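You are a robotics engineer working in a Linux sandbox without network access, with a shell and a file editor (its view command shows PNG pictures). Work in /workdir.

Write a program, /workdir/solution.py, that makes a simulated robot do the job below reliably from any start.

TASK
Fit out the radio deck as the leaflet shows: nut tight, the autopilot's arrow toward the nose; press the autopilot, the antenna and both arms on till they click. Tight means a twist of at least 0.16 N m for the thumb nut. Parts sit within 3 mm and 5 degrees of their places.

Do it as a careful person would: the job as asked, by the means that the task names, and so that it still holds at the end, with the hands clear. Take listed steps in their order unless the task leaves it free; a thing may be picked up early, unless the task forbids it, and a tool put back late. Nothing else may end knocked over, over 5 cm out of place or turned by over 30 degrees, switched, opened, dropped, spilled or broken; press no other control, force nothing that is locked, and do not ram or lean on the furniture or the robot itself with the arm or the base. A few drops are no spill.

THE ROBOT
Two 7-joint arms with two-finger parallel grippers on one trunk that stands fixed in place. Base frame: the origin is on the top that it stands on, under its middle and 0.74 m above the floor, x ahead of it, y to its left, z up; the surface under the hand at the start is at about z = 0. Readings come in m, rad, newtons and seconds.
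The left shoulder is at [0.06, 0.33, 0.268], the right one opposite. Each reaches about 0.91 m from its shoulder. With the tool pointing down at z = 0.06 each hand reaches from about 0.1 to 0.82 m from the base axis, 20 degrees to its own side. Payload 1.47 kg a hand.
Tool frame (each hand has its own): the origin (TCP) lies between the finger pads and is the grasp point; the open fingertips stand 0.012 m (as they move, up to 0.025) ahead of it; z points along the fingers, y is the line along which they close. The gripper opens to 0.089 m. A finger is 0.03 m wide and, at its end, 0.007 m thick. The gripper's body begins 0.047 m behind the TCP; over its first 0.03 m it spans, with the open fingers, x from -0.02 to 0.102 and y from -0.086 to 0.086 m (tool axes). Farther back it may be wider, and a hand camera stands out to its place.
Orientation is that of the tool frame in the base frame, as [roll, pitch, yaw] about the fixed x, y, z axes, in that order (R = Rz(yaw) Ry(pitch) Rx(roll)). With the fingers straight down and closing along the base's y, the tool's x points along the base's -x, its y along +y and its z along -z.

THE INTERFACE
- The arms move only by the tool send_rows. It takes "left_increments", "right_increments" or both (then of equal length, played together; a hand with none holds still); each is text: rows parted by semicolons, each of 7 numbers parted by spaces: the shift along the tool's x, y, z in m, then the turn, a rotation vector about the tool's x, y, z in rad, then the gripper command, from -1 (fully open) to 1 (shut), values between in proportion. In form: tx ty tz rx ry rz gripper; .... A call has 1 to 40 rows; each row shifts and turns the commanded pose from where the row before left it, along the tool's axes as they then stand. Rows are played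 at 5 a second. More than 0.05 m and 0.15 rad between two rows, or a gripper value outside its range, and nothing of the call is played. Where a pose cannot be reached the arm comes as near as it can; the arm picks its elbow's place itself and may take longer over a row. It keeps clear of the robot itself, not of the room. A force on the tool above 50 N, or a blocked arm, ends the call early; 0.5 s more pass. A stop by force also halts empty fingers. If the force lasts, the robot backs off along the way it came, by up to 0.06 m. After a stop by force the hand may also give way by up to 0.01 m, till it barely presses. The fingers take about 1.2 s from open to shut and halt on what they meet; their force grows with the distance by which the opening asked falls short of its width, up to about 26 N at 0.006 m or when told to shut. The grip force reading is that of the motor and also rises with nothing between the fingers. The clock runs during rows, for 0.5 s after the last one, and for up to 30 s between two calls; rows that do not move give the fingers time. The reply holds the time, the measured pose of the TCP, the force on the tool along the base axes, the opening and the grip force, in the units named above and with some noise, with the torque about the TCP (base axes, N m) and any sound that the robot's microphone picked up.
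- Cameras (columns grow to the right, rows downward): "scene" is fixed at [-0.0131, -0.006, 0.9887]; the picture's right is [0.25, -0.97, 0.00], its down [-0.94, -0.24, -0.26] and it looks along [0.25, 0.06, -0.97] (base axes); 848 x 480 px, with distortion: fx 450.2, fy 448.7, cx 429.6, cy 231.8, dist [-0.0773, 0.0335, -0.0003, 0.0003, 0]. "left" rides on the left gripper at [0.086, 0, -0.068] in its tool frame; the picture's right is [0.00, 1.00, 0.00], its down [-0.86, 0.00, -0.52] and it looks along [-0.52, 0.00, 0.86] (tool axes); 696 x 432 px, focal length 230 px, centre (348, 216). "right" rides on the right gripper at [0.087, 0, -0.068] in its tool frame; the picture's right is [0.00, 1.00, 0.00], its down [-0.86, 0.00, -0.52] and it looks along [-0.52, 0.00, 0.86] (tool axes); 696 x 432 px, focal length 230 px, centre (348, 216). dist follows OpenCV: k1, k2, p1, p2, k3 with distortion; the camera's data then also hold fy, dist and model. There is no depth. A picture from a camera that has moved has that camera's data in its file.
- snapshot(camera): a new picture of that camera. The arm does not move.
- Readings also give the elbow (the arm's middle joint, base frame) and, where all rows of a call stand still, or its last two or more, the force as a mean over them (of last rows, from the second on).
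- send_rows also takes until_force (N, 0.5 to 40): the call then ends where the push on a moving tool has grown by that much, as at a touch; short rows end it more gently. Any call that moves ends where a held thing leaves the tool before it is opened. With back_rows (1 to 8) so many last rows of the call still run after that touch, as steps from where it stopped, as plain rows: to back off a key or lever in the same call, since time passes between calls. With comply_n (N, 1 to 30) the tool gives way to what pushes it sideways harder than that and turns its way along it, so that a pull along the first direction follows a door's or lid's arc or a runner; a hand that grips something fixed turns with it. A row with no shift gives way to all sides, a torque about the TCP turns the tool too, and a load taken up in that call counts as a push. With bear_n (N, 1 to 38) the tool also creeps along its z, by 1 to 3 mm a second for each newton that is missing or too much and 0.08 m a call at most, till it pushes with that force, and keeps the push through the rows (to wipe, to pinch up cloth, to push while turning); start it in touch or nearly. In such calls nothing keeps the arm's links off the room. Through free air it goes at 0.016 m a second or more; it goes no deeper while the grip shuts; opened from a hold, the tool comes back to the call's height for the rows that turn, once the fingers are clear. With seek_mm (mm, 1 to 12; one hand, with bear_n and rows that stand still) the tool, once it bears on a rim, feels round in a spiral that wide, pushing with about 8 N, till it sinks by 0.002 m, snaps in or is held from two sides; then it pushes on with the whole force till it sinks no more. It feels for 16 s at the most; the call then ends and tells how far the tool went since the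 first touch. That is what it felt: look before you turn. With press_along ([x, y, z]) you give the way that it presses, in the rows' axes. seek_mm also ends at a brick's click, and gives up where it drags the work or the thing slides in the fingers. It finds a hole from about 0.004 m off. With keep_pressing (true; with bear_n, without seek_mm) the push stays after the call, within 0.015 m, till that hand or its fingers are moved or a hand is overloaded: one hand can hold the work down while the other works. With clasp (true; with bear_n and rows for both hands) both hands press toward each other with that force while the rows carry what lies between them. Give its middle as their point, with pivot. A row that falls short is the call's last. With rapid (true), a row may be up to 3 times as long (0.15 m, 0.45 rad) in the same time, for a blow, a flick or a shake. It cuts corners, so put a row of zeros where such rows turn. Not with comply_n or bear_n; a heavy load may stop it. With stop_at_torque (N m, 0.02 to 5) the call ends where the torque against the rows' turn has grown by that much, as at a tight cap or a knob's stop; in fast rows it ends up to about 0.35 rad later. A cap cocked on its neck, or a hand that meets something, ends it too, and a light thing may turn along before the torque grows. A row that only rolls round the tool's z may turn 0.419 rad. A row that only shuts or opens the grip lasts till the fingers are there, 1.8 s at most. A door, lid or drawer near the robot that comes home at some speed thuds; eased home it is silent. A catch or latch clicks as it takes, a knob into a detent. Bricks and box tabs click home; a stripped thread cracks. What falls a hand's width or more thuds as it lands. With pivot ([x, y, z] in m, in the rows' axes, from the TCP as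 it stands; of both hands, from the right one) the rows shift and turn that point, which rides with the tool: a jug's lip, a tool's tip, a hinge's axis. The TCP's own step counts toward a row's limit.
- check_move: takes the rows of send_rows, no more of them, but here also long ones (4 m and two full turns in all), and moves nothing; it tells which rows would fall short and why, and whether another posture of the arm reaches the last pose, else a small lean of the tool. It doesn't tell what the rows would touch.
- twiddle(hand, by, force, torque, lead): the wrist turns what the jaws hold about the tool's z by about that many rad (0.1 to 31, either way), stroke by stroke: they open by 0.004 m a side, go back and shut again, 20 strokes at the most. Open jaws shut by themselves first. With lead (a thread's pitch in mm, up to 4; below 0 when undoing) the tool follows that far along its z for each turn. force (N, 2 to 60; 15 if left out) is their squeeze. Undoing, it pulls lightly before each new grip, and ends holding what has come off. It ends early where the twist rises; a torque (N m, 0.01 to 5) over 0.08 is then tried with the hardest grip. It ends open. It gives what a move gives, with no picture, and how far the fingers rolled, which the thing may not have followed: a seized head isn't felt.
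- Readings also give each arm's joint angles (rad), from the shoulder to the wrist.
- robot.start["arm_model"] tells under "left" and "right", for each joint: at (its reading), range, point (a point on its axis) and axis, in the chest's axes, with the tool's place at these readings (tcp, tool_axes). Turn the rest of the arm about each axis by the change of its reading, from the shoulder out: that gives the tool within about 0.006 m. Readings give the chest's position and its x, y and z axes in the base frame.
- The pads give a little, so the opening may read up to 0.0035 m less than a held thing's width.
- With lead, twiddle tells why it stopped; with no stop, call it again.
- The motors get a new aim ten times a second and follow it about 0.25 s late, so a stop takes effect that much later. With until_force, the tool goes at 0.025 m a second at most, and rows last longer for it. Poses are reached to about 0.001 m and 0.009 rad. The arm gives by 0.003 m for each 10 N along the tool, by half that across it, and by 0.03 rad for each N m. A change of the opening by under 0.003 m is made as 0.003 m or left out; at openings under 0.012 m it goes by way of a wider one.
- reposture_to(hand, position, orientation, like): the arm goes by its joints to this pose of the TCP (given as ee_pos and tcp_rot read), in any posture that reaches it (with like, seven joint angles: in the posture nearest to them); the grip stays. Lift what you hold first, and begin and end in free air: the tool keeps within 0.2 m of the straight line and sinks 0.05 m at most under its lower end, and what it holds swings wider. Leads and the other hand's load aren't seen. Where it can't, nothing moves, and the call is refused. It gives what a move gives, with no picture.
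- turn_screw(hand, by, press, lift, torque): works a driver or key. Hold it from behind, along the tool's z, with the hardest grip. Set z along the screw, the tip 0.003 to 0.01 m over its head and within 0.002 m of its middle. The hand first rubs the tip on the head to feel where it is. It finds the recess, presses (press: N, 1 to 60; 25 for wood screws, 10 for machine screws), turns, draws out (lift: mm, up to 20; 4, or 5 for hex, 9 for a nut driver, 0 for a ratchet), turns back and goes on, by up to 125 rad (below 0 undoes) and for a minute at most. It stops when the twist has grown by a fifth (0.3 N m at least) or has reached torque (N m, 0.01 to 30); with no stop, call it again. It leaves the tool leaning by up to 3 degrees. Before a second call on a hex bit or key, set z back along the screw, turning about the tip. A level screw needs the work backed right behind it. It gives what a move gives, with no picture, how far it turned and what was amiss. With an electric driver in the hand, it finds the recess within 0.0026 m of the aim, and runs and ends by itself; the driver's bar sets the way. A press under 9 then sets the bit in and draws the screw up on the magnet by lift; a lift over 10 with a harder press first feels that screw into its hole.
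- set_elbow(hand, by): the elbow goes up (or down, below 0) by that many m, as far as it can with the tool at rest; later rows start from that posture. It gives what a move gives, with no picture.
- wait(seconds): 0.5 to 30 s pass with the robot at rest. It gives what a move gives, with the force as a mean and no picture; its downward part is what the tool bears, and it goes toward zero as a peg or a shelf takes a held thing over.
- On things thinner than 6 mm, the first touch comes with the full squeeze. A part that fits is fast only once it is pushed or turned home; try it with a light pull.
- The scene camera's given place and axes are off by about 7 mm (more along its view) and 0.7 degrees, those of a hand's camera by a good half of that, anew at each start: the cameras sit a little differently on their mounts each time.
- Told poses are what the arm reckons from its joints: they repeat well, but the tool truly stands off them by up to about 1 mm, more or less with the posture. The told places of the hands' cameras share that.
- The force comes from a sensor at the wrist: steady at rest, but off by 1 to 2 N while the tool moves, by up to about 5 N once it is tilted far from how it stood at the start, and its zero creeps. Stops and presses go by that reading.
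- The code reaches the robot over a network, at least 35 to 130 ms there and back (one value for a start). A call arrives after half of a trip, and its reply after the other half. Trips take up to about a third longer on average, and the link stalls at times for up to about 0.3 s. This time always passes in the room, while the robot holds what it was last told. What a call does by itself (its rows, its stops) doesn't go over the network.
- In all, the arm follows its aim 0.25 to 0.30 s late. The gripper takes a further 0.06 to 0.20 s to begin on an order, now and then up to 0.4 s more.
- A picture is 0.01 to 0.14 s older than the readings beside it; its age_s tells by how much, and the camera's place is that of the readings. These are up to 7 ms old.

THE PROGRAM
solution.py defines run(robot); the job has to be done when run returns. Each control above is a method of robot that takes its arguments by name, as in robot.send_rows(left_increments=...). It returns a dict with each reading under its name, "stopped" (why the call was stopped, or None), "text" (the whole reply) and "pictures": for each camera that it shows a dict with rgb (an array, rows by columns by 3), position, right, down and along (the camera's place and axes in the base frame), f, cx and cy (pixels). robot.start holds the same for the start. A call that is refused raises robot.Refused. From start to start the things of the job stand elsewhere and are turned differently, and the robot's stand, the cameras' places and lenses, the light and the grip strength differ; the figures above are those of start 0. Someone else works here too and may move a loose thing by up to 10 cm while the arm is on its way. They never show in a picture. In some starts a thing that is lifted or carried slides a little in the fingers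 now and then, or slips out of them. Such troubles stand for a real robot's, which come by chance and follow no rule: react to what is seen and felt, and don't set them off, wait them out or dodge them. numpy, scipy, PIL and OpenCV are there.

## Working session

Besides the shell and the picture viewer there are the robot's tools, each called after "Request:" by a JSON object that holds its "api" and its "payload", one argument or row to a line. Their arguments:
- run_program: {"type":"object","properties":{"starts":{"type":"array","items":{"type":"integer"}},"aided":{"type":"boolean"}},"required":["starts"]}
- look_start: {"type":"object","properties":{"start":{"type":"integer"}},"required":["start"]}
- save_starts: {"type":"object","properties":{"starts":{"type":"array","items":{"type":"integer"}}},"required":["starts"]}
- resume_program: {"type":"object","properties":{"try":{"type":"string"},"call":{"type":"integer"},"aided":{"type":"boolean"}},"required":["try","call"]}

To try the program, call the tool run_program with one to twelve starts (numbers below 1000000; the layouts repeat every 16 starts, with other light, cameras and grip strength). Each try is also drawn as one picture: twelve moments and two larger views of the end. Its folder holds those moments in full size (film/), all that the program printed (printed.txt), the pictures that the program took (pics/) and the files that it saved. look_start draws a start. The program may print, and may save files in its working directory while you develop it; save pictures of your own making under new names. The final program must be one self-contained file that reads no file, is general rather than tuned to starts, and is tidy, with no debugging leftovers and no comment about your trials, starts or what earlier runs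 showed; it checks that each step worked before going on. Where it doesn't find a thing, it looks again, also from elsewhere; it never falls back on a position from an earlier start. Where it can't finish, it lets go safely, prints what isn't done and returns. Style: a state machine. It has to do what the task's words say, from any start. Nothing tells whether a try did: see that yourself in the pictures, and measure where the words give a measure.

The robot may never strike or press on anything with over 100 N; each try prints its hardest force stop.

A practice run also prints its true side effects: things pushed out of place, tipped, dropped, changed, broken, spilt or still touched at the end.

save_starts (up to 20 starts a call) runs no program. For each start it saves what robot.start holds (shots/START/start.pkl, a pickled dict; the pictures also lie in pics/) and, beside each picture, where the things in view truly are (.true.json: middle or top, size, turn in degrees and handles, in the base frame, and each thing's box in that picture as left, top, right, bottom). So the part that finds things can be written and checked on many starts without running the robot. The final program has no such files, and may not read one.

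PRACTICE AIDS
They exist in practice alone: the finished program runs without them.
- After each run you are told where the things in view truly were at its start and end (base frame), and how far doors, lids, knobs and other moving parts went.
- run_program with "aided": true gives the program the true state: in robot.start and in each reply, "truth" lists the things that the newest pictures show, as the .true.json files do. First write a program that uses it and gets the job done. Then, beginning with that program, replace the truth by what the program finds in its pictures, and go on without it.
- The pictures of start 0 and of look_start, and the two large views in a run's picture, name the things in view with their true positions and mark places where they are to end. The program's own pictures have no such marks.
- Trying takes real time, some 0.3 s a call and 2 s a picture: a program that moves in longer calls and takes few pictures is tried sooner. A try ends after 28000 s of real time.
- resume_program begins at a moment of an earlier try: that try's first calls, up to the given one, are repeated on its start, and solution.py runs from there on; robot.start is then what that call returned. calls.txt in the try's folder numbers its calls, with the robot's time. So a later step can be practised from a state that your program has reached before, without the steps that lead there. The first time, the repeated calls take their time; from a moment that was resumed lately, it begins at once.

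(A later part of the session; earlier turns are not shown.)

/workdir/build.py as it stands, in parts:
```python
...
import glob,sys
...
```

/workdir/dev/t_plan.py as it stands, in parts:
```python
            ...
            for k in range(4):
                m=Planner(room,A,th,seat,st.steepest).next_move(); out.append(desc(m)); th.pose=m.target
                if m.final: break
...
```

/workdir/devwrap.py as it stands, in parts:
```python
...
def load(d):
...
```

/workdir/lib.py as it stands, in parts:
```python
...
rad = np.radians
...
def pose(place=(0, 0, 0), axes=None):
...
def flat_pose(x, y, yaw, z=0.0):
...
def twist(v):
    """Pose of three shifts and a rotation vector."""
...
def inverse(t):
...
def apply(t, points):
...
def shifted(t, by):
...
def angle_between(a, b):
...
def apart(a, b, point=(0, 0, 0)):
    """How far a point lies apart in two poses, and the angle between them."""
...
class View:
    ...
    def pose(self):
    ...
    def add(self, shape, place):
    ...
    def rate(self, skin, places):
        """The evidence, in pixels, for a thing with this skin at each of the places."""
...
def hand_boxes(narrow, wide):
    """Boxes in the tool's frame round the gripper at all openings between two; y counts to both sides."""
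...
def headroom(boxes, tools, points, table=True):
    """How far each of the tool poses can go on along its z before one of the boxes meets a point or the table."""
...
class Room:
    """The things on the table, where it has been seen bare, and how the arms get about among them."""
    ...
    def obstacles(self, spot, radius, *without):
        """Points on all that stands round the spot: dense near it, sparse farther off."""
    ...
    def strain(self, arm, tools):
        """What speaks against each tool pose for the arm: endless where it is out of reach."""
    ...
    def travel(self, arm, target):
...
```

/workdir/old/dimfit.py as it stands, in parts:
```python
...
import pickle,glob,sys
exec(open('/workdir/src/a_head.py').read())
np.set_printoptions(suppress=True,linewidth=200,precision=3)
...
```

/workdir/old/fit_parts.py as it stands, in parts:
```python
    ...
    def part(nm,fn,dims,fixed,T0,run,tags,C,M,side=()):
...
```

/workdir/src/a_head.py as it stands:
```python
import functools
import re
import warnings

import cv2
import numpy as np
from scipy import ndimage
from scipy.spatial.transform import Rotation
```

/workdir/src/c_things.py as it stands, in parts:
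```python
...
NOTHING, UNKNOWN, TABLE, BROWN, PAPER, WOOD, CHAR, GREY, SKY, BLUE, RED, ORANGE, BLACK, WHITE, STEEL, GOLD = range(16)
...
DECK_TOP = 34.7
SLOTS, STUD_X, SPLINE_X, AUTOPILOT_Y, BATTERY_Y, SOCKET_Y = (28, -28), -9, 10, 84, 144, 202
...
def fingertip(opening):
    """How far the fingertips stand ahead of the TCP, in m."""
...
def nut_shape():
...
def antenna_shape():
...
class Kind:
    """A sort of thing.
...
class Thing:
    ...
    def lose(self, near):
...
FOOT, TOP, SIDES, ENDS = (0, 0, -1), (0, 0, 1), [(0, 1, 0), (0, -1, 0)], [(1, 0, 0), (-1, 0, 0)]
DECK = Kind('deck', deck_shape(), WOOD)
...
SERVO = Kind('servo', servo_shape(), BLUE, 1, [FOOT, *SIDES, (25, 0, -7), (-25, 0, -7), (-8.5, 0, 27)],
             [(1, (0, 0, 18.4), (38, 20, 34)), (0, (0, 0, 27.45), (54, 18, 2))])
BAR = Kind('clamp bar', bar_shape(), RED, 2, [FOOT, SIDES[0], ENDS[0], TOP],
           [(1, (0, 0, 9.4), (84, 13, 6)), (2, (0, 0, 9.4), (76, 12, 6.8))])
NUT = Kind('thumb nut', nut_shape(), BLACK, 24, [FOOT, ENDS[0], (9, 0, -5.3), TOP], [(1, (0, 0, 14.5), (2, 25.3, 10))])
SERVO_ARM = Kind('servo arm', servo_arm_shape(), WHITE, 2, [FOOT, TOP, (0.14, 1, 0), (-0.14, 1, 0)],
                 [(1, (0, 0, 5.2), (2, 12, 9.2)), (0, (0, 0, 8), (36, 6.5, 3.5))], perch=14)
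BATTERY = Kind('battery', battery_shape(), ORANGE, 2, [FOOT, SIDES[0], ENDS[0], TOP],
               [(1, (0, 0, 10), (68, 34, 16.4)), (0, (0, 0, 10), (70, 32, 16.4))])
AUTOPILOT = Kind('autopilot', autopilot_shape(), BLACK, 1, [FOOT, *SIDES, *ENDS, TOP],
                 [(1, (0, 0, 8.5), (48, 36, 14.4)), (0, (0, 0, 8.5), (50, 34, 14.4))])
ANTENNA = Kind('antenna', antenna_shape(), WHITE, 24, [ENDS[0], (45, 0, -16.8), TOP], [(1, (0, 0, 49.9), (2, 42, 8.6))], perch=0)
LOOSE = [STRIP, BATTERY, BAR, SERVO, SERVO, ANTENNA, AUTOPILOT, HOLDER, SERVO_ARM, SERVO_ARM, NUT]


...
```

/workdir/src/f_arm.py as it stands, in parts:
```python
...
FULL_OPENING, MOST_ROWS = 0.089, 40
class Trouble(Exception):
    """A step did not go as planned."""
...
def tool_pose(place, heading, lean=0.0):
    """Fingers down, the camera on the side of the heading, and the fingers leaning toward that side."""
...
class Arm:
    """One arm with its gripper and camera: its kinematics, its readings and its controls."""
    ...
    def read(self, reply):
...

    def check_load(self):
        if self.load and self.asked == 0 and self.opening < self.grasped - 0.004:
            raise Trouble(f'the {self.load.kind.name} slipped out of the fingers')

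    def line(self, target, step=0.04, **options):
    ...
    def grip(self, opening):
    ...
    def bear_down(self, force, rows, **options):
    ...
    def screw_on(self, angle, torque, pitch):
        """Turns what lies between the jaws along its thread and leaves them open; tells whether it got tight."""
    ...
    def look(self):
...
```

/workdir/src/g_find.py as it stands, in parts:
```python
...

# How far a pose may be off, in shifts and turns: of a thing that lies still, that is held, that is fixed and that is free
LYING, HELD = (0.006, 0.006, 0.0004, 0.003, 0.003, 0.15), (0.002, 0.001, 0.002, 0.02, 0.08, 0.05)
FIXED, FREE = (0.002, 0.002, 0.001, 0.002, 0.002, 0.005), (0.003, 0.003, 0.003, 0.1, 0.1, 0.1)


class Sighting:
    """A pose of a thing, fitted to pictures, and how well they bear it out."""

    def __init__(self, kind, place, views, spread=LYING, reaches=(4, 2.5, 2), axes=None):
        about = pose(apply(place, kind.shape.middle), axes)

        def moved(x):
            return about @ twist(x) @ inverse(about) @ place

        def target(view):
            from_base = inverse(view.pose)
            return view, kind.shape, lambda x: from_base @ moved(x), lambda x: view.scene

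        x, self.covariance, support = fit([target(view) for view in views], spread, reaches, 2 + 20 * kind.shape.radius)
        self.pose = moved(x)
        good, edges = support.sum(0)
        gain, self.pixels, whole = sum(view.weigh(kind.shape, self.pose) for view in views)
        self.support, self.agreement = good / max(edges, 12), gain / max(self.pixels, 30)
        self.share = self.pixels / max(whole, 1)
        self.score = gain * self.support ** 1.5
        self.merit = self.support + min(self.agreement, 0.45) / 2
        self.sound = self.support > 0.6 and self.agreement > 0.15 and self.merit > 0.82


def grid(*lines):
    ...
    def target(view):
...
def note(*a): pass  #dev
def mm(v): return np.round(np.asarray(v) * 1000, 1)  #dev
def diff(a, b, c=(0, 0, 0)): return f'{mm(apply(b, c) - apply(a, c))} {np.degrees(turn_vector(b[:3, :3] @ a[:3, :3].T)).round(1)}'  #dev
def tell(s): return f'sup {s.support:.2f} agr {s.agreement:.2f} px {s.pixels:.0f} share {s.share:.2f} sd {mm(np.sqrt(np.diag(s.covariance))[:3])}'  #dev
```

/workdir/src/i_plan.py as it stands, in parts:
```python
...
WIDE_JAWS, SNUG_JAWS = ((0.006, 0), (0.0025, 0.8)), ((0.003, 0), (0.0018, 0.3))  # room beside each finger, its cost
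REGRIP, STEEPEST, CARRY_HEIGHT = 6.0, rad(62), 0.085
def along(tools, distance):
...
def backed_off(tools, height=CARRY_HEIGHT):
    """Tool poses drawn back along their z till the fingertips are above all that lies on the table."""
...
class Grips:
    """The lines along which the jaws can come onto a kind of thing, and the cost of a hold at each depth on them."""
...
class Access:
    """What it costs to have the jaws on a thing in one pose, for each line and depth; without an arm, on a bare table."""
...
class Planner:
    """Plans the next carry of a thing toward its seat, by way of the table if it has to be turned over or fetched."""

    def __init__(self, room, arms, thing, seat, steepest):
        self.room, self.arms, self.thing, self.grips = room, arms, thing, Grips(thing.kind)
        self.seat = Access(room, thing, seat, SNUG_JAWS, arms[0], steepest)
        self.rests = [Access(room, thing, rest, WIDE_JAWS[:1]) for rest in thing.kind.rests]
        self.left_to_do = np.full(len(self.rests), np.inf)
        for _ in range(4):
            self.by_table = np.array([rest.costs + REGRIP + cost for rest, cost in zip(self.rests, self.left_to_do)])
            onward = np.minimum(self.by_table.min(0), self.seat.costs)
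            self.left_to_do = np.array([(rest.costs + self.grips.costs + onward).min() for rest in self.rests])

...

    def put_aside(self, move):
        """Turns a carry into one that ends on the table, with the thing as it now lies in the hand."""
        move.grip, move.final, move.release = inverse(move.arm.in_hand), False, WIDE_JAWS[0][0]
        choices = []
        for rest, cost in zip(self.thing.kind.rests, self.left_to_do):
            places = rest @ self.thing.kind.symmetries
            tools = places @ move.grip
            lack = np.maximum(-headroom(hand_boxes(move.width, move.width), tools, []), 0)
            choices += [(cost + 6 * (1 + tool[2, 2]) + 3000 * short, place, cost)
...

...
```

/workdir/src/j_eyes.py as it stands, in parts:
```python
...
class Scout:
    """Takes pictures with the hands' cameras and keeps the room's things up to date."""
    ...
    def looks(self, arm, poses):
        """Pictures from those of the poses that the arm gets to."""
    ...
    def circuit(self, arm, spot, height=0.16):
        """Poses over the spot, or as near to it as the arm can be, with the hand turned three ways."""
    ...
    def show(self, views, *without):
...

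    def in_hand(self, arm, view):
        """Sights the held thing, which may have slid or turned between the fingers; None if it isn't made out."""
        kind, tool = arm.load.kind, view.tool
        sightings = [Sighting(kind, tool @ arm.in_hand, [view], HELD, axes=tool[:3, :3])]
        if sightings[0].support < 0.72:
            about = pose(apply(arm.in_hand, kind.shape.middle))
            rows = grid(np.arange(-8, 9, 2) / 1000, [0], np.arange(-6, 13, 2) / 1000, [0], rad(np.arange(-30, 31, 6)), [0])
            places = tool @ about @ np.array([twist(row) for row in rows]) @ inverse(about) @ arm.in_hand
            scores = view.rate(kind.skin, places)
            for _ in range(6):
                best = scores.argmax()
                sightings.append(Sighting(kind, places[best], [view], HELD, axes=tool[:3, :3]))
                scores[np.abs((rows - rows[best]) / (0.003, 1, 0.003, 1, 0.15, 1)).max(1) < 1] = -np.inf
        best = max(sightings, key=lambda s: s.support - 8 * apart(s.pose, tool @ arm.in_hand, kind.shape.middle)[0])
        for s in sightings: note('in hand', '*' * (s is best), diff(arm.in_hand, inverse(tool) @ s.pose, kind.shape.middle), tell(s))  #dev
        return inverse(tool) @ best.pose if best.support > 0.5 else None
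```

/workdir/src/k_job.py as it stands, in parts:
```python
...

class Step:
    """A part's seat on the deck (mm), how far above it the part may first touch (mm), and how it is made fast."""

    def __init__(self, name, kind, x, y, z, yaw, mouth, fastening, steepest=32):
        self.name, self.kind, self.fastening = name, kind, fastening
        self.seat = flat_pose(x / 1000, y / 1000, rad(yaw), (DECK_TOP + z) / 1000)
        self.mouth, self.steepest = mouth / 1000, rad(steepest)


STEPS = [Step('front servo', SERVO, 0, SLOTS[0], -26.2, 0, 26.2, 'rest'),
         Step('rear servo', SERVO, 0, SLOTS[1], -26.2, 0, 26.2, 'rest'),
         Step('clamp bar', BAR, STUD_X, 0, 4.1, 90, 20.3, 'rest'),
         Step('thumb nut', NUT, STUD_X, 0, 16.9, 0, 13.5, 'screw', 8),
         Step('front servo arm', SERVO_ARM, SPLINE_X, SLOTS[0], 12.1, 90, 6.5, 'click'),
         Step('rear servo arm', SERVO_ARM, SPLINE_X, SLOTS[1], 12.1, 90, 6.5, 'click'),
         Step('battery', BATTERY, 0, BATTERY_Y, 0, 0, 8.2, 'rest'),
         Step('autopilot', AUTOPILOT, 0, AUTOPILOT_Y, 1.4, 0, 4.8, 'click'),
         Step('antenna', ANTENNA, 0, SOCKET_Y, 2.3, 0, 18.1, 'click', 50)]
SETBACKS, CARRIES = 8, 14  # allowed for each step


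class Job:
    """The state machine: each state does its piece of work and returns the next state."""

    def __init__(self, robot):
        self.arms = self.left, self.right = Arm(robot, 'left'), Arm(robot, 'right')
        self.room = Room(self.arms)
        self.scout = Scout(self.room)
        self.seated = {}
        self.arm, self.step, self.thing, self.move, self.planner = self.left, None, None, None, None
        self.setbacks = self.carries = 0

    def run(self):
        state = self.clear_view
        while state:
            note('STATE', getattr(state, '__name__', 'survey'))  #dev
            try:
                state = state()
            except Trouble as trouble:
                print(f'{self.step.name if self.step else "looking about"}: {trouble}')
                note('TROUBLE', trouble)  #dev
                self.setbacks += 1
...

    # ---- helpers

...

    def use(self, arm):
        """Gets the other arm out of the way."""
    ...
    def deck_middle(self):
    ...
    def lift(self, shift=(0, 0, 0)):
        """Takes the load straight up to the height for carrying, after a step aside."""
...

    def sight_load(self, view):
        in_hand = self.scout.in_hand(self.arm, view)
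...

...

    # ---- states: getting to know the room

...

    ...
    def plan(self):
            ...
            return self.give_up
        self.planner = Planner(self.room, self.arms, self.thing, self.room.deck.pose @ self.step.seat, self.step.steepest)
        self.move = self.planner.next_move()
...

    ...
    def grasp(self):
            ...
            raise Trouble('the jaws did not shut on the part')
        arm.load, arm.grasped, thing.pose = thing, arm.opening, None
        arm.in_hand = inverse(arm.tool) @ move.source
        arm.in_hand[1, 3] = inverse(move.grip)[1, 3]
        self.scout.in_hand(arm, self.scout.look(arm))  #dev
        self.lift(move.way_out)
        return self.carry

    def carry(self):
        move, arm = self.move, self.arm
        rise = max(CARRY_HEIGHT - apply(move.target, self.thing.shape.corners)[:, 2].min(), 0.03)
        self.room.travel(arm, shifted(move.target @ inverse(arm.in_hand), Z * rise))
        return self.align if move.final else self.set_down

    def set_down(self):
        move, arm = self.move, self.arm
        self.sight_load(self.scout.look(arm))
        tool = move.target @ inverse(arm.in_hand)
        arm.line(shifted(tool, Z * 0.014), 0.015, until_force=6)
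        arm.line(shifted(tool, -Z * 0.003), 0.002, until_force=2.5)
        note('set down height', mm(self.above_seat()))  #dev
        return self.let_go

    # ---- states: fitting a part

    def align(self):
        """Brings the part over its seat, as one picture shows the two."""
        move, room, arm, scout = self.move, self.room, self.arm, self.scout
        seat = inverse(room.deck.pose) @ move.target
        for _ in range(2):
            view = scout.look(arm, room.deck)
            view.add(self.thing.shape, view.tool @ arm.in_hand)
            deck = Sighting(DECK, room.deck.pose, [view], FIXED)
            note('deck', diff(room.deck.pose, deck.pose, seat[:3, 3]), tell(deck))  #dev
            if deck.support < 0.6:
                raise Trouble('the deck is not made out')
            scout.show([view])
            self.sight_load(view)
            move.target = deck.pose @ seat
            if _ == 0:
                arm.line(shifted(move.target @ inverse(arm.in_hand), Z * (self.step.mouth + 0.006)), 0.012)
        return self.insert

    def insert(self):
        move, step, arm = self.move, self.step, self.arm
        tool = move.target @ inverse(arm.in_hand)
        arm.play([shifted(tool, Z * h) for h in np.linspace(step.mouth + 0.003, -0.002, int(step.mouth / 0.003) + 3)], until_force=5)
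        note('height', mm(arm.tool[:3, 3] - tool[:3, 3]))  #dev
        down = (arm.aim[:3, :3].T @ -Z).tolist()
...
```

View /workdir/view/t6.png

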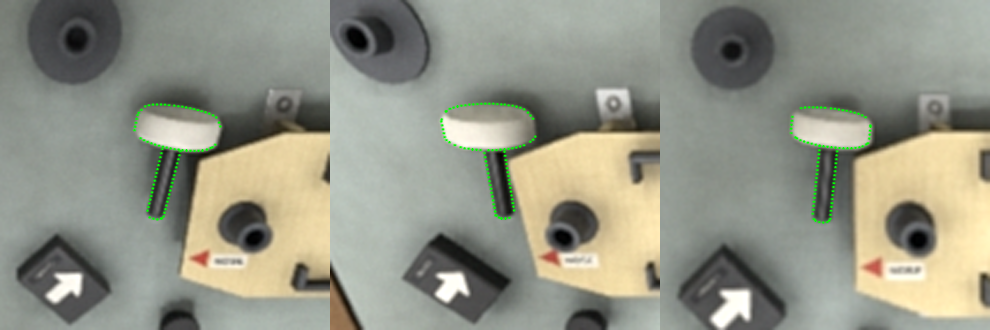

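```bash
cd /workdir && python - <<'EOF'
p='src/c_things.py'; s=open(p).read()
s=s.replace("""NUT = Kind('thumb nut', nut_shape(), BLACK, 24, [FOOT, ENDS[0], (9, 0, -5.3), TOP], [(1, (0, 0, 14.5), (2, 25.3, 10))])
""","""NUT = Kind('thumb nut', nut_shape(), BLACK, 24, [FOOT, ENDS[0], (9, 0, -5.3), TOP],
           [(1, (0, 0, 14.5), (2, 25.3, 10)), (2, (0, 0, 10), (10, 10, 20))])
""")
s=s.replace("""ANTENNA = Kind('antenna', antenna_shape(), WHITE, 24, [ENDS[0], (45, 0, -16.8), TOP], [(1, (0, 0, 49.9), (2, 42, 8.6))], perch=0)
""","""ANTENNA = Kind('antenna', antenna_shape(), WHITE, 24, [ENDS[0], (45, 0, -16.8), TOP],
               [(1, (0, 0, 49.9), (2, 42, 8.6)), (2, (12, 0, 50.85), (12, 16, 13.7))], perch=0)
""")
open(p,'w').write(s)

p='src/g_find.py'; s=open(p).read()
a=s.index("# How far a pose may be off"); b=s.index("class Sighting")
s=s[:a]+'''# How far a pose may be off, in shifts and turns
LYING = (0.006, 0.006, 0.0004, 0.003, 0.003, 0.15)
HELD = (0.002, 0.001, 0.002, 0.004, 0.004, 0.01)
SLID = (0.002, 0.001, 0.002, 0.02, 0.08, 0.05)
FIXED = (0.002, 0.002, 0.001, 0.002, 0.002, 0.005)
FREE = (0.003, 0.003, 0.003, 0.1, 0.1, 0.1)


'''+s[b:]
open(p,'w').write(s)

p='src/j_eyes.py'; s=open(p).read()
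a=s.index("    def in_hand(self")
s=s[:a]+'''    def in_hand(self, arm, view):
        """Sights the held thing, which may have slid or turned between the fingers; tells whether it is made out."""
        kind, tool = arm.load.kind, view.tool
        expected, middle = tool @ arm.in_hand, kind.shape.middle

        def sight(place, spread):
            return Sighting(kind, place, [view], spread, axes=tool[:3, :3])

        sightings = [sight(expected, SLID)]
        if sightings[0].support < 0.75:
            about = pose(apply(expected, middle), tool[:3, :3])
            rows = grid(np.arange(-10, 11, 2) / 1000, [0], np.arange(-8, 13, 2) / 1000, [0], rad(np.arange(-30, 31, 6)), [0])
            places = about @ np.array([twist(row) for row in rows]) @ inverse(about) @ expected
            scores = view.rate(kind.skin, places)
            for _ in range(6):
                best = scores.argmax()
                sightings.append(sight(places[best], SLID))
                scores[np.abs((rows - rows[best]) / (0.003, 1, 0.003, 1, 0.15, 1)).max(1) < 1] = -np.inf
        best = max(sightings, key=lambda s: s.support - 8 * apart(s.pose, expected, middle)[0])
        for s in sightings: s.support > best.support - 0.15 and note('  loose', '*' * (s is best), diff(arm.in_hand, inverse(tool) @ s.pose, middle), tell(s))  #dev
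        if apart(best.pose, expected)[1] < rad(2.5):
            best = sight(shifted(expected, apply(best.pose - expected, middle)), HELD)
            note('in hand', diff(arm.in_hand, inverse(tool) @ best.pose, middle), tell(best))  #dev
        if best.support > 0.5:
            arm.in_hand = inverse(tool) @ best.pose
        return best.support > 0.5

    def fitted(self, thing, seat, views):
        """Whether the pictures show the thing in its seat; where they show it out of it, its pose is set right."""
        self.show(views, thing)
        sighting = Sighting(thing.kind, seat, views, FREE)
        shift, angle = apart(seat, sighting.pose, thing.shape.middle)
        note('fitted', thing.kind.name, diff(seat, sighting.pose, thing.shape.middle), tell(sighting))  #dev
        thing.fixed = sighting.support > 0.6 and shift < 0.0027 and angle < rad(4.5)
        thing.pose = seat if thing.fixed else sighting.pose
        if sighting.support <= 0.6:
            thing.lose(thing.middle)
        return thing.fixed
'''
open(p,'w').write(s)

p='src/i_plan.py'; s=open(p).read()
s=s.replace('''    def put_aside(self, move):''','''    def fits_seat(self, move):
        """Whether the fingers, as they now hold the thing, keep clear of all else when it is in its seat."""
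        tool = move.target @ inverse(move.arm.in_hand)
        points = self.room.obstacles(move.target[:3, 3], self.thing.shape.radius + 0.04, self.thing)
        boxes = hand_boxes(move.width, move.width + 2 * SNUG_JAWS[-1][0])
        return headroom(boxes, tool[None], points)[0] > -0.001 and np.isfinite(self.room.strain(move.arm, tool[None])[0])

    def put_aside(self, move):''')
open(p,'w').write(s)

p='src/k_job.py'; s=open(p).read()
a=s.index("class Step"); b=s.index("    # ---- helpers")
s=s[:a]+'''class Step:
    """A part's seat on the deck (mm, degrees), and how the part is made fast there.

    mouth is the height over the seat at which the part may first touch, entered that below which it has found its way in.
    """

    def __init__(self, name, kind, seat, mouth, entered, fastening=None, steepest=32):
        x, y, z, yaw = seat
        self.name, self.kind, self.fastening = name, kind, fastening
        self.seat = flat_pose(x / 1000, y / 1000, rad(yaw), (DECK_TOP + z) / 1000)
        self.mouth, self.entered, self.steepest = mouth / 1000, entered / 1000, rad(steepest)


STEPS = [Step('front servo', SERVO, (0, SLOTS[0], -26.2, 0), 26.2, 2),
         Step('rear servo', SERVO, (0, SLOTS[1], -26.2, 0), 26.2, 2),
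         Step('clamp bar', BAR, (STUD_X, 0, 4.1, 90), 20.3, 2),
         Step('thumb nut', NUT, (STUD_X, 0, 16.9, 0), 13.5, 11.6, 'screw', 8),
         Step('front servo arm', SERVO_ARM, (SPLINE_X, SLOTS[0], 12.1, 90), 6.5, 2.5, 'click'),
         Step('rear servo arm', SERVO_ARM, (SPLINE_X, SLOTS[1], 12.1, 90), 6.5, 2.5, 'click'),
         Step('battery', BATTERY, (0, BATTERY_Y, 0, 0), 8.2, 2),
         Step('autopilot', AUTOPILOT, (0, AUTOPILOT_Y, 1.4, 0), 4.8, 3, 'click'),
         Step('antenna', ANTENNA, (0, SOCKET_Y, 2.3, 0), 18.1, 4, 'click', 50)]
NUT_TORQUE, NUT_PITCH = 0.22, 1.5  # N m, mm
SETBACKS, CARRIES = 12, 20  # allowed for each step


class Job:
    """The state machine: each state does its piece of work and returns the next state."""

    def __init__(self, robot):
        self.arms = self.left, self.right = Arm(robot, 'left'), Arm(robot, 'right')
        self.room = Room(self.arms)
        self.scout = Scout(self.room)
        self.seated = {}
        self.arm, self.step, self.thing, self.move, self.planner = self.left, None, None, None, None
        self.setbacks = self.carries = self.attempts = 0

    def run(self):
        state = self.clear_view
        while state:
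            note('STATE', getattr(state, '__name__', 'survey'))  #dev
            try:
                state = state()
            except Trouble as trouble:
                print(f'{self.step.name if self.step else "looking about"}: {trouble}')
                note('TROUBLE', trouble)  #dev
                self.setbacks += 1
                state = self.recover if self.setbacks <= SETBACKS else self.give_up
        undone = [step.name for step in STEPS if step not in self.seated]
        print('Not done: ' + ', '.join(undone) if undone else 'The radio deck is fitted out.')

'''+s[b:]
a=s.index("    def sight_load"); b=s.index("    # ---- states: getting to know")
s=s[:a]+'''    def placing(self):
        """The tool's pose that brings the held part to the move's target."""
        return self.move.target @ inverse(self.arm.in_hand)

    def above_target(self):
        return (self.arm.tool - self.placing())[2, 3]

    def release(self):
        """Opens the jaws just enough and draws them off the part."""
        arm, move = self.arm, self.move
        self.thing.pose, arm.load = move.target, None
        arm.grip(move.width + 2 * move.release)
        arm.line(backed_off(arm.aim, 0.11), 0.015)

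'''+s[b:]
a=s.index("    def carry(self)")
s=s[:a]+'''    def carry(self):
        move = self.move
        rise = max(CARRY_HEIGHT - apply(move.target, self.thing.shape.corners)[:, 2].min(), 0.03)
        self.room.travel(self.arm, shifted(self.placing(), Z * rise))
        return self.align if move.final else self.set_down

    def set_down(self):
        arm = self.arm
        self.scout.in_hand(arm, self.scout.look(arm))
        if arm.line(shifted(self.placing(), Z * 0.014), 0.015, until_force=6):
            arm.line(shifted(self.placing(), -Z * 0.008), 0.002, until_force=2.5)
        note('set down height', mm(self.above_target()))  #dev
        if self.above_target() > 0.012:
            raise Trouble('something is in the way where it was to be put down')
        self.release()
        return self.plan

    # ---- states: fitting a part

    def align(self):
        """Brings the part over its seat, as one picture shows the two, and then does so again from nearer."""
        move, room, arm, scout = self.move, self.room, self.arm, self.scout
        seat = inverse(room.deck.pose) @ move.target
        self.attempts += 1
        for clearance in (0.006, 0.003):
            view = scout.look(arm, room.deck)
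            view.add(self.thing.shape, view.tool @ arm.in_hand)
            deck = Sighting(DECK, room.deck.pose, [view], FIXED)
            note('deck', diff(room.deck.pose, deck.pose, seat[:3, 3]), tell(deck))  #dev
            if deck.support > 0.6:
                move.target = deck.pose @ seat
            scout.show([view])
            if not scout.in_hand(arm, view):
                raise Trouble('it is not made out between the fingers')
            crooked = angle_between(self.placing()[:3, 2], -Z) > rad(4) or np.hypot(*arm.in_hand[:2, 3]) > 0.0025
            if not self.planner.fits_seat(move) or (self.step.fastening == 'screw' and crooked):
                return self.put_aside
            if not arm.line(shifted(self.placing(), Z * (self.step.mouth + clearance)), 0.012, until_force=6):
                raise Trouble('something is in the way over its seat')
        return self.insert

    def insert(self):
        """Lowers the part till it touches, and feels for the way in if it stands on a rim."""
        step, arm = self.step, self.arm
        arm.clicked = False
        arm.line(shifted(self.placing(), -Z * 0.002), 0.003, until_force=5)
        note('height', mm((arm.tool - self.placing())[:3, 3]))  #dev
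        if self.above_target() > step.entered:
            arm.bear_down(10, 2, seek_mm=4)
            note('seek height', mm((arm.tool - self.placing())[:3, 3]))  #dev
        if self.above_target() > step.entered:
            raise Trouble('it does not go into its seat')
        return {'click': self.press, 'screw': self.screw}.get(step.fastening, self.let_go)

    def press_home(self):
        """Pushes harder and harder, giving way to the sides, till there is a click."""
        for force in (10, 22, 32, 37):
            if not self.arm.clicked:
                self.arm.bear_down(force, 8, comply_n=2)
                note('press height', mm((self.arm.tool - self.placing())[:3, 3]))  #dev
        return self.arm.clicked

    def press(self):
        if self.press_home():
            return self.let_go
        self.release()
        return self.press_from_above

    def press_from_above(self):
        """Presses the part that lies loose in its seat home with the shut fingertips."""
        arm, thing = self.arm, self.thing
        top = apply(thing.pose, Z * thing.shape.corners[:, 2].max()) + Z * fingertip(0)
        tools = np.array([tool_pose(top, heading) for heading in rad(np.arange(0, 360, 30))])
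        points = self.room.obstacles(top, 0.06, thing)
        tools = tools[headroom(hand_boxes(0, 0), tools, points) > 0.002]
        tool = min(tools, key=lambda t: self.room.strain(arm, t[None])[0], default=None)
        if tool is None:
            raise Trouble('it did not click, and there is no room to press on it')
        self.room.travel(arm, backed_off(tool, 0.11))
        arm.grip(0)
        arm.line(along(tool, -0.01), 0.012, until_force=5)
        arm.line(along(tool, 0.003), 0.002, until_force=3)
        if not self.press_home():
            raise Trouble('it does not click')
        arm.line(backed_off(arm.aim, 0.11), 0.015)
        return self.inspect

    def screw(self):
        arm, move = self.arm, self.move
        self.thing.pose = move.target
        for _ in range(6):
            tight = arm.screw_on(25, NUT_TORQUE, NUT_PITCH)
            note('twiddle height', mm((arm.tool - self.placing())[:3, 3]))  #dev
            if tight:
                return self.let_go
        raise Trouble('it does not get tight')

    def let_go(self):
        self.release()
        return self.inspect

    def inspect(self):
        """Makes sure that the part sits in its place: from where the hand is, and in doubt from three sides."""
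        arm, thing, scout, seat = self.arm, self.thing, self.scout, self.move.target
        if not scout.fitted(thing, seat, [scout.look(arm)]):
            arm.grip(FULL_OPENING)
            if not scout.fitted(thing, seat, scout.looks(arm, scout.circuit(arm, seat[:3, 3]))):
                raise Trouble('it does not sit in its place')
        self.seated[self.step] = thing
        return self.choose

    def finish(self):
        """Looks the whole deck over once more; a part that has left its place is fitted again."""
        self.use(self.left)
        self.arm.grip(FULL_OPENING)
        views = self.scout.looks(self.arm, self.scout.circuit(self.arm, self.deck_middle(), 0.18))
        for step, thing in list(self.seated.items()):
            if not self.scout.fitted(thing, thing.pose, views):
                del self.seated[step]
        return self.choose if len(self.seated) < len(STEPS) else None

    # ---- states: setbacks

    def withdraw(self):
        self.arm.line(backed_off(self.arm.aim), 0.015)
        return self.plan

    def put_aside(self):
        """Has the held part laid on the table, to be taken anew."""
        self.lift()
        if not self.planner.put_aside(self.move):
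            raise Trouble('there is no place to put it down')
        return self.carry

    def recover(self):
        arm = self.arm
        if not self.left.calibrated:
            return self.clear_view
        if arm.has_lost_load():
            arm.load.lose(apply(arm.tool @ arm.in_hand, arm.load.shape.middle) * (1, 1, 0))
            arm.load = None
        if not arm.load:
            return self.withdraw
        if self.move.final and self.attempts == 1:
            self.lift()
            return self.carry
        return self.put_aside

    def give_up(self):
        """Lowers what is held till it stands on something, lets go of it and takes the hand away."""
        arm = self.arm
        with contextlib.suppress(Trouble):
            if arm.load:
                self.put_aside()()
        held, arm.load = arm.load and not arm.has_lost_load(), None
        with contextlib.suppress(Trouble):
            if held:
                arm.line(shifted(arm.aim, -Z * arm.aim[2, 3]), 0.006, until_force=3)
            arm.grip(min(arm.opening + 0.008, FULL_OPENING))
            arm.line(backed_off(arm.aim, 0.13), 0.015)


def run(robot):
    Job(robot).run()
'''
s=s.replace("""        arm.load, arm.grasped, thing.pose = thing, arm.opening, None
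""","""        arm.load, arm.grasped, thing.pose, self.attempts = thing, arm.opening, None, 0
""")
s=s.replace("        self.scout.in_hand(arm, self.scout.look(arm))  #dev\n","        self.scout.look(arm)  #dev\n")
open(p,'w').write(s)

p='src/f_arm.py'; s=open(p).read()
s=s.replace('''    def check_load(self):
        if self.load and self.asked == 0 and self.opening < self.grasped - 0.004:
''','''    def has_lost_load(self):
        return self.load is not None and self.opening < self.grasped - 0.004

    def check_load(self):
        if self.has_lost_load():
''')
open(p,'w').write(s)
p='src/a_head.py'; s=open(p).read()
s=s.replace("import functools","import contextlib\nimport functools")
open(p,'w').write(s)
EOF
python build.py dev && ./py dev/t_plan.py 6,4,5
```

```text
START 6 14734
  thumb nut      1.6s l c6.7 w25 tilt15>15 tip[-2.  0.  9.] sp6.0/6.0 via [0.18 0.01] up1.0 | l c0.0 w25 tilt0>0 tip[0. 0. 8.] sp6.0/3.0
  antenna        2.9s l c10.8 w14 tilt0>0 tip[ 7. -4. 51.] sp6.0/6.0 via [0.15 0.  ] up0.0 | l c4.2 w42 tilt45>45 tip[-4.  0. 46.] sp6.0/3.0
START 4 13783
  thumb nut      3.3s l c10.4 w25 tilt0>30 tip[ 3.  0. 14.] sp6.0/6.0 via [0.42 0.18] up0.5 | l c8.1 w25 tilt30>30 tip[ 2.  0. 11.] sp6.0/6.0 via [0.42 0.17] up1.0 | l c0.0 w25 tilt0>0 tip[0. 0. 8.] sp6.0/3.0
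  antenna        1.8s l c9.0 w42 tilt0>20 tip[ 3.  0. 50.] sp6.0/6.0 via [0.49 0.32] up0.3 | l c2.9 w42 tilt25>45 tip[-4.  0. 46.] sp6.0/3.0
START 5 16022
  thumb nut      0.8s l c9.4 w25 tilt0>0 tip[-3.  0. 12.] sp6.0/6.0 via [ 0.11 -0.06] up0.5 | l c4.0 w25 tilt60>0 tip[-6.  0.  8.] sp6.0/3.0
```

```bash
cd /workdir && python - <<'EOF'
p='src/i_plan.py'; s=open(p).read()
s=s.replace("""    def __init__(self, room, arms, thing, seat, steepest):
        self.room, self.arms, self.thing, self.grips = room, arms, thing, Grips(thing.kind)
        self.seat = Access(room, thing, seat, SNUG_JAWS, arms[0], steepest)
""","""    def __init__(self, room, arms, thing, step):
        self.room, self.arms, self.thing, self.grips = room, arms, thing, Grips(thing.kind)
        self.seat = Access(room, thing, room.deck.pose @ step.seat, SNUG_JAWS, arms[0], step.steepest)
        if step.fastening == 'screw':
            self.seat.costs[np.abs(self.grips.tools[:, :2, 3]).max(1) > 0.001] = np.inf
""")
open(p,'w').write(s)
p='src/k_job.py'; s=open(p).read()
s=s.replace("Planner(self.room, self.arms, self.thing, self.room.deck.pose @ self.step.seat, self.step.steepest)","Planner(self.room, self.arms, self.thing, self.step)")
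open(p,'w').write(s)
p='dev/t_plan.py'; s=open(p).read()
s=s.replace("Planner(room,A,th,seat,st.steepest)","Planner(room,A,th,st)")
open(p,'w').write(s)
EOF
python build.py dev && ./py dev/t_plan.py 5; cp -r src bak/src_c
```

```text
START 5 16022
  thumb nut      1.2s l c9.7 w25 tilt0>60 tip[-6.  0. 18.] sp6.0/6.0 via [ 0.12 -0.05] up1.0 | l c0.0 w25 tilt0>0 tip[0. 0. 8.] sp6.0/3.0
```

Request:
{"api": "run_program", "payload": {
  "starts": [0,1,2,3]
}}

```text
start 0: the program crashed; ended at 502 s after 201 calls; force stops 0; side effects: none; picture: runs/015_start0/film.png
truly, at the start (base frame, m): tail servo middle [0.27, -0.152, 0.022], turned -102.0 degrees; tail servo middle [0.372, -0.183, 0.022], turned -96.0 degrees; clamp bar middle [0.167, -0.119, 0.007], turned 131.0 degrees; battery pack middle [0.405, 0.187, 0.01], turned 40.0 degrees; servo arm middle [0.163, 0.072, 0.019], turned -108.0 degrees; servo arm middle [0.13, -0.031, 0.019], turned -108.0 degrees; thumb nut middle [0.394, 0.255, 0.01], turned -177.0 degrees; autopilot middle [0.176, 0.139, 0.009], turned 84.0 degrees; satellite antenna middle [0.21, 0.353, 0.021], turned -147.0 degrees; antenna holder middle [0.402, 0.335, 0.01], turned -90.0 degrees; radio deck leaflet middle [0.572, 0.118, 0.133], turned -92.0 degrees; receiver box middle [0.337, 0.51, 0.009], turned 0.0 degrees; blue mailer right lid wing middle [0.342, 0.62, 0.002], turned to 0.0 degrees (shut 90.0, open 0.0); yellow lead plug middle [0.319, -0.272, 0.005], turned -90.0 degrees; blue mailer right back ear middle [0.254, 0.61, 0.002], turned to 0.0 degrees (shut 90.0, open 0.0); blue mailer right inner wall middle [0.167, 0.531, 0.002], turned to 0.0 degrees (shut 90.0, open 0.0)
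truly, at the end (base frame, m): tail servo middle [0.312, 0.068, 0.03], turned 0.0 degrees; tail servo middle [0.312, 0.012, 0.03], turned 0.0 degrees; clamp bar middle [0.304, 0.04, 0.044], turned 89.0 degrees; battery pack middle [0.312, 0.184, 0.044], turned 90.0 degrees; servo arm middle [0.322, 0.012, 0.052], turned -178.0 degrees; servo arm middle [0.322, 0.068, 0.052], turned 179.0 degrees; thumb nut middle [0.303, 0.04, 0.061], turned -44.0 degrees; autopilot middle [0.312, 0.124, 0.046], turned -91.0 degrees; satellite antenna middle [0.312, 0.242, 0.066], turned -30.0 degrees; antenna holder middle [0.402, 0.335, 0.01], turned -90.0 degrees; radio deck leaflet middle [0.572, 0.118, 0.133], turned -92.0 degrees; receiver box middle [0.337, 0.51, 0.009], turned 0.0 degrees; peg strip middle [0.146, 0.021, 0.01], turned -108.0 degrees; blue lead plug middle [0.319, -0.436, 0.005], turned -90.0 degrees; blue lead plug middle [0.319, -0.388, 0.005], turned -90.0 degrees; blue signal lead middle [0.225, -0.412, 0.003]
truly, parts that move: blue mailer right lid wing turns from 90 (shut) to 0 (open) degrees: 0 at the start, 0 to 0 on the way, 0 at the end; blue mailer right back ear turns from 90 (shut) to 0 (open) degrees: 0 at the start, 0 to 0 on the way, 0 at the end; blue mailer right inner wall turns from 90 (shut) to 0 (open) degrees: 0 at the start, 0 to 0 on the way, 0 at the end; blue mailer right wall top turns from 90 (shut) to 0 (open) degrees: 0 at the start, 0 to 0 on the way, 0 at the end; blue mailer right outer wall turns from 90 (shut) to 0 (open) degrees: -0 at the start, -0 to -0 on the way, -0 at the end
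looking about: the left hand gets to no place to look from
Traceback (most recent call last):
  File "/workdir/devwrap.py", line 41, in wrapped
    try: run(Rec(robot,log))
         ~~~^^^^^^^^^^^^^^^^
  File "solution.py", line 1830, in run
    Job(robot).run()
    ~~~~~~~~~~~~~~^^
  File "solution.py", line 1493, in run
    state = state()
  File "solution.py", line 1613, in plan
    self.planner = Planner(self.room, self.arms, self.thing, self.step)
                   ~~~~~~~^^^^^^^^^^^^^^^^^^^^^^^^^^^^^^^^^^^^^^^^^^^^^
  File "solution.py", line 1210, in __init__
    self.seat = Access(room, thing, room.deck.pose @ step.seat, SNUG_JAWS, arms[0], step.steepest)
                                                     ^^^^^^^^^
AttributeError: 'NoneType' object has no attribute 'seat'

start 1: the program ran to its end; ended at 502 s after 222 calls; force stops 0; side effects: none; picture: runs/015_start1/film.png
truly, at the start (base frame, m): tail servo middle [0.15, 0.276, 0.022], turned 144.0 degrees; tail servo middle [0.424, 0.166, 0.022], turned 37.0 degrees; clamp bar middle [0.251, 0.142, 0.007], turned -40.0 degrees; battery pack middle [0.202, 0.673, 0.01], turned 18.0 degrees; servo arm middle [0.257, 0.413, 0.019], turned -89.0 degrees; servo arm middle [0.259, 0.305, 0.019], turned -89.0 degrees; thumb nut middle [0.456, 0.491, 0.01], turned -94.0 degrees; autopilot middle [0.36, 0.541, 0.009], turned -49.0 degrees; satellite antenna middle [0.167, 0.582, 0.021], turned 96.0 degrees; wiring chart middle [0.628, -0.22, 0.133], turned -90.0 degrees; yellow lead plug middle [0.369, -0.07, 0.005], turned -90.0 degrees; blue mailer right front ear middle [0.13, 0.86, 0.002], turned to -0.0 degrees (shut 90.0, open 0.0); blue mailer right inner wall middle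 [0.217, 0.781, 0.002], turned to 0.0 degrees (shut 90.0, open 0.0); blue mailer right wall top middle [0.217, 0.815, 0.002], turned to 0.0 degrees (shut 90.0, open 0.0); yellow lead plug middle [0.369, -0.022, 0.005], turned -90.0 degrees; blue mailer right outer wall middle [0.217, 0.85, 0.002], turned to -0.0 degrees (shut 90.0, open 0.0)
truly, at the end (base frame, m): tail servo middle [0.362, 0.318, 0.03], turned 0.0 degrees; tail servo middle [0.362, 0.262, 0.03], turned 0.0 degrees; clamp bar middle [0.354, 0.291, 0.044], turned -90.0 degrees; battery pack middle [0.202, 0.673, 0.01], turned 18.0 degrees; servo arm middle [0.372, 0.318, 0.052], turned 0.0 degrees; servo arm middle [0.501, 0.248, 0.006], turned -106.0 degrees; thumb nut middle [0.353, 0.29, 0.061], turned -36.0 degrees; autopilot middle [0.36, 0.541, 0.009], turned -49.0 degrees; satellite antenna middle [0.167, 0.582, 0.021], turned 96.0 degrees; blue lead plug middle [0.369, -0.186, 0.005], turned -90.0 degrees; blue signal lead middle [0.275, -0.162, 0.003]; blue lead plug middle [0.369, -0.138, 0.005], turned -90.0 degrees
truly, parts that move: blue mailer right front ear turns from 90 (shut) to 0 (open) degrees: -0 at the start, -0 to -0 on the way, -0 at the end; blue mailer right inner wall turns from 90 (shut) to 0 (open) degrees: 0 at the start, 0 to 0 on the way, 0 at the end; blue mailer right wall top turns from 90 (shut) to 0 (open) degrees: 0 at the start, 0 to 0 on the way, 0 at the end; blue mailer right outer wall turns from 90 (shut) to 0 (open) degrees: -0 at the start, -0 to -0 on the way, -0 at the end; blue mailer front wall turns from 90 (shut) to 0 (open) degrees: 0 at the start, 0 to 0 on the way, 0 at the end; blue mailer right lid wing turns from 90 (shut) to 0 (open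) degrees: 0 at the start, 0 to 0 on the way, 0 at the end; blue mailer right back ear turns from 90 (shut) to 0 (open) degrees: 0 at the start, 0 to 0 on the way, 0 at the end
front servo: the hand does not get over it
rear servo: the servo slipped out of the fingers
rear servo arm: the servo arm slipped out of the fingers
rear servo arm: no hand can take the servo arm where it lies
rear servo arm: no hand can take the servo arm where it lies
rear servo arm: no hand can take the servo arm where it lies
rear servo arm: no hand can take the servo arm where it lies
rear servo arm: no hand can take the servo arm where it lies
rear servo arm: no hand can take the servo arm where it lies
rear servo arm: no hand can take the servo arm where it lies
rear servo arm: no hand can take the servo arm where it lies
rear servo arm: no hand can take the servo arm where it lies
rear servo arm: no hand can take the servo arm where it lies
rear servo arm: no hand can take the servo arm where it lies
rear servo arm: no hand can take the servo arm where it lies
Not done: rear servo arm, battery, autopilot, antenna

start 2: the program crashed; ended at 529 s after 214 calls; force stops 0; side effects: none; picture: runs/015_start2/film.png
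truly, at the start (base frame, m): tail servo middle [0.315, 0.001, 0.022], turned 44.0 degrees; tail servo middle [0.209, 0.225, 0.022], turned 15.0 degrees; clamp bar middle [0.422, 0.2, 0.007], turned -171.0 degrees; battery pack middle [0.176, 0.422, 0.01], turned 175.0 degrees; servo arm middle [0.18, 0.12, 0.019], turned -81.0 degrees; servo arm middle [0.198, 0.013, 0.019], turned -81.0 degrees; thumb nut middle [0.387, 0.258, 0.01], turned -83.0 degrees; autopilot middle [0.28, 0.395, 0.009], turned 140.0 degrees; satellite antenna middle [0.3, 0.476, 0.021], turned -154.0 degrees; blue mailer right front ear middle [0.08, 0.71, 0.002], turned to -0.0 degrees (shut 90.0, open 0.0); blue mailer front wall middle [0.079, 0.825, 0.002], turned to 0.0 degrees (shut 90.0, open 0.0); blue mailer right outer wall middle [0.167, 0.7, 0.002], turned to -0.0 degrees (shut 90.0, open 0.0); blue mailer right wall top middle [0.167, 0.665, 0.002], turned to 0.0 degrees (shut 90.0, open 0.0); blue mailer middle [0.167, 0.825, 0.002], turned -90.0 degrees; blue mailer right inner wall middle [0.167, 0.631, 0.002], turned to 0.0 degrees (shut 90.0, open 0.0); radio deck leaflet middle [0.578, 0.252, 0.133], turned -90.0 degrees
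truly, at the end (base frame, m): tail servo middle [0.312, 0.168, 0.03], turned 0.0 degrees; tail servo middle [0.312, 0.112, 0.03], turned 0.0 degrees; clamp bar middle [0.302, 0.14, 0.044], turned -91.0 degrees; battery pack middle [0.311, 0.284, 0.044], turned 90.0 degrees; servo arm middle [0.322, 0.112, 0.052], turned 179.0 degrees; servo arm middle [0.322, 0.168, 0.052], turned 180.0 degrees; thumb nut middle [0.303, 0.14, 0.061], turned -3.0 degrees; autopilot middle [0.312, 0.224, 0.045], turned -90.0 degrees; satellite antenna middle [0.312, 0.342, 0.066], turned 15.0 degrees; antenna holder middle [0.402, 0.435, 0.01], turned -90.0 degrees; radio deck leaflet middle [0.578, 0.252, 0.133], turned -90.0 degrees; receiver box middle [0.337, 0.61, 0.009], turned 0.0 degrees; peg strip middle [0.189, 0.066, 0.01], turned -81.0 degrees; blue lead plug middle [0.319, -0.336, 0.005], turned -90.0 degrees; blue mailer right inner wall middle [0.167, 0.631, 0.002], turned to 0.0 degrees (shut 90.0, open 0.0); blue lead plug middle [0.319, -0.288, 0.005], turned -90.0 degrees
truly, parts that move: blue mailer right front ear turns from 90 (shut) to 0 (open) degrees: -0 at the start, -0 to -0 on the way, -0 at the end; blue mailer front wall turns from 90 (shut) to 0 (open) degrees: 0 at the start, 0 to 0 on the way, 0 at the end; blue mailer right outer wall turns from 90 (shut) to 0 (open) degrees: -0 at the start, -0 to -0 on the way, -0 at the end; blue mailer right wall top turns from 90 (shut) to 0 (open) degrees: 0 at the start, 0 to 0 on the way, 0 at the end; blue mailer right inner wall turns from 90 (shut) to 0 (open) degrees: 0 at the start, 0 to 0 on the way, 0 at the end; blue mailer right back ear turns from 90 (shut) to 0 (open) degrees: 0 at the start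, 0 to 0 on the way, 0 at the end; blue mailer right lid wing turns from 90 (shut) to 0 (open) degrees: 0 at the start, 0 to 0 on the way, 0 at the end; blue mailer back wall turns from 90 (shut) to 0 (open) degrees: -0 at the start, -0 to -0 on the way, -0 at the end
looking about: the left hand gets to no place to look from
Traceback (most recent call last):
  File "/workdir/devwrap.py", line 41, in wrapped
    try: run(Rec(robot,log))
         ~~~^^^^^^^^^^^^^^^^
  File "solution.py", line 1830, in run
    Job(robot).run()
    ~~~~~~~~~~~~~~^^
  File "solution.py", line 1493, in run
    state = state()
  File "solution.py", line 1613, in plan
    self.planner = Planner(self.room, self.arms, self.thing, self.step)
                   ~~~~~~~^^^^^^^^^^^^^^^^^^^^^^^^^^^^^^^^^^^^^^^^^^^^^
  File "solution.py", line 1210, in __init__
    self.seat = Access(room, thing, room.deck.pose @ step.seat, SNUG_JAWS, arms[0], step.steepest)
                                                     ^^^^^^^^^
AttributeError: 'NoneType' object has no attribute 'seat'

start 3: the program ran to its end; ended at 485 s after 319 calls; force stops 0; side effects: none; picture: runs/015_start3/film.png
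truly, at the start (base frame, m): tail servo middle [0.44, -0.016, 0.022], turned 167.0 degrees; tail servo middle [0.447, 0.106, 0.022], turned 24.0 degrees; clamp bar middle [0.254, 0.336, 0.007], turned -112.0 degrees; battery pack middle [0.341, 0.375, 0.01], turned -145.0 degrees; servo arm middle [0.173, 0.234, 0.019], turned -76.0 degrees; servo arm middle [0.199, 0.129, 0.019], turned -76.0 degrees; thumb nut middle [0.251, -0.038, 0.01], turned -135.0 degrees; autopilot middle [0.478, 0.277, 0.009], turned 4.0 degrees; satellite antenna middle [0.473, 0.454, 0.021], turned 121.0 degrees; antenna holder middle [0.452, 0.385, 0.01], turned -90.0 degrees; receiver box middle [0.387, 0.56, 0.009], turned 0.0 degrees; radio deck leaflet middle [0.628, 0.211, 0.133], turned -92.0 degrees; yellow lead plug middle [0.369, -0.222, 0.005], turned -90.0 degrees; peg strip middle [0.186, 0.181, 0.01], turned -76.0 degrees; blue mailer right inner wall middle [0.217, 0.581, 0.002], turned to 0.0 degrees (shut 90.0, open 0.0); blue mailer right wall top middle [0.217, 0.615, 0.002], turned to 0.0 degrees (shut 90.0, open 0.0)
truly, at the end (base frame, m): tail servo middle [0.362, 0.062, 0.03], turned -1.0 degrees; tail servo middle [0.362, 0.118, 0.03], turned 0.0 degrees; clamp bar middle [0.353, 0.09, 0.049], turned 77.0 degrees; battery pack middle [0.341, 0.375, 0.01], turned -145.0 degrees; servo arm middle [0.173, 0.234, 0.019], turned -76.0 degrees; servo arm middle [0.199, 0.129, 0.019], turned -76.0 degrees; thumb nut middle [0.251, -0.038, 0.01], turned -135.0 degrees; autopilot middle [0.478, 0.277, 0.009], turned 4.0 degrees; satellite antenna middle [0.473, 0.454, 0.021], turned 121.0 degrees; radio deck leaflet middle [0.628, 0.211, 0.133], turned -92.0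 degrees; yellow lead plug middle [0.369, -0.222, 0.005], turned -90.0 degrees; peg strip middle [0.186, 0.181, 0.01], turned -76.0 degrees; blue lead plug middle [0.369, -0.386, 0.005], turned -90.0 degrees; blue signal lead middle [0.275, -0.362, 0.003]; yellow lead plug middle [0.369, -0.27, 0.005], turned -90.0 degrees; blue lead plug middle [0.369, -0.338, 0.005], turned -90.0 degrees
truly, parts that move: blue mailer right inner wall turns from 90 (shut) to 0 (open) degrees: 0 at the start, 0 to 0 on the way, 0 at the end; blue mailer right wall top turns from 90 (shut) to 0 (open) degrees: 0 at the start, 0 to 0 on the way, 0 at the end; blue mailer right back ear turns from 90 (shut) to 0 (open) degrees: 0 at the start, 0 to 0 on the way, 0 at the end; blue mailer right lid wing turns from 90 (shut) to 0 (open) degrees: 0 at the start, 0 to 0 on the way, 0 at the end; blue mailer right outer wall turns from 90 (shut) to 0 (open) degrees: -0 at the start, -0 to -0 on the way, -0 at the end
clamp bar: it does not sit in its place
clamp bar: the part is not to be seen
clamp bar: the part is not to be seen
clamp bar: the part is not to be seen
clamp bar: the part is not to be seen
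clamp bar: the part is not to be seen
clamp bar: the part is not to be seen
clamp bar: the part is not to be seen
clamp bar: the part is not to be seen
clamp bar: the part is not to be seen
clamp bar: the part is not to be seen
clamp bar: the part is not to be seen
clamp bar: the part is not to be seen
Not done: clamp bar, thumb nut, front servo arm, rear servo arm, battery, autopilot, antenna
```

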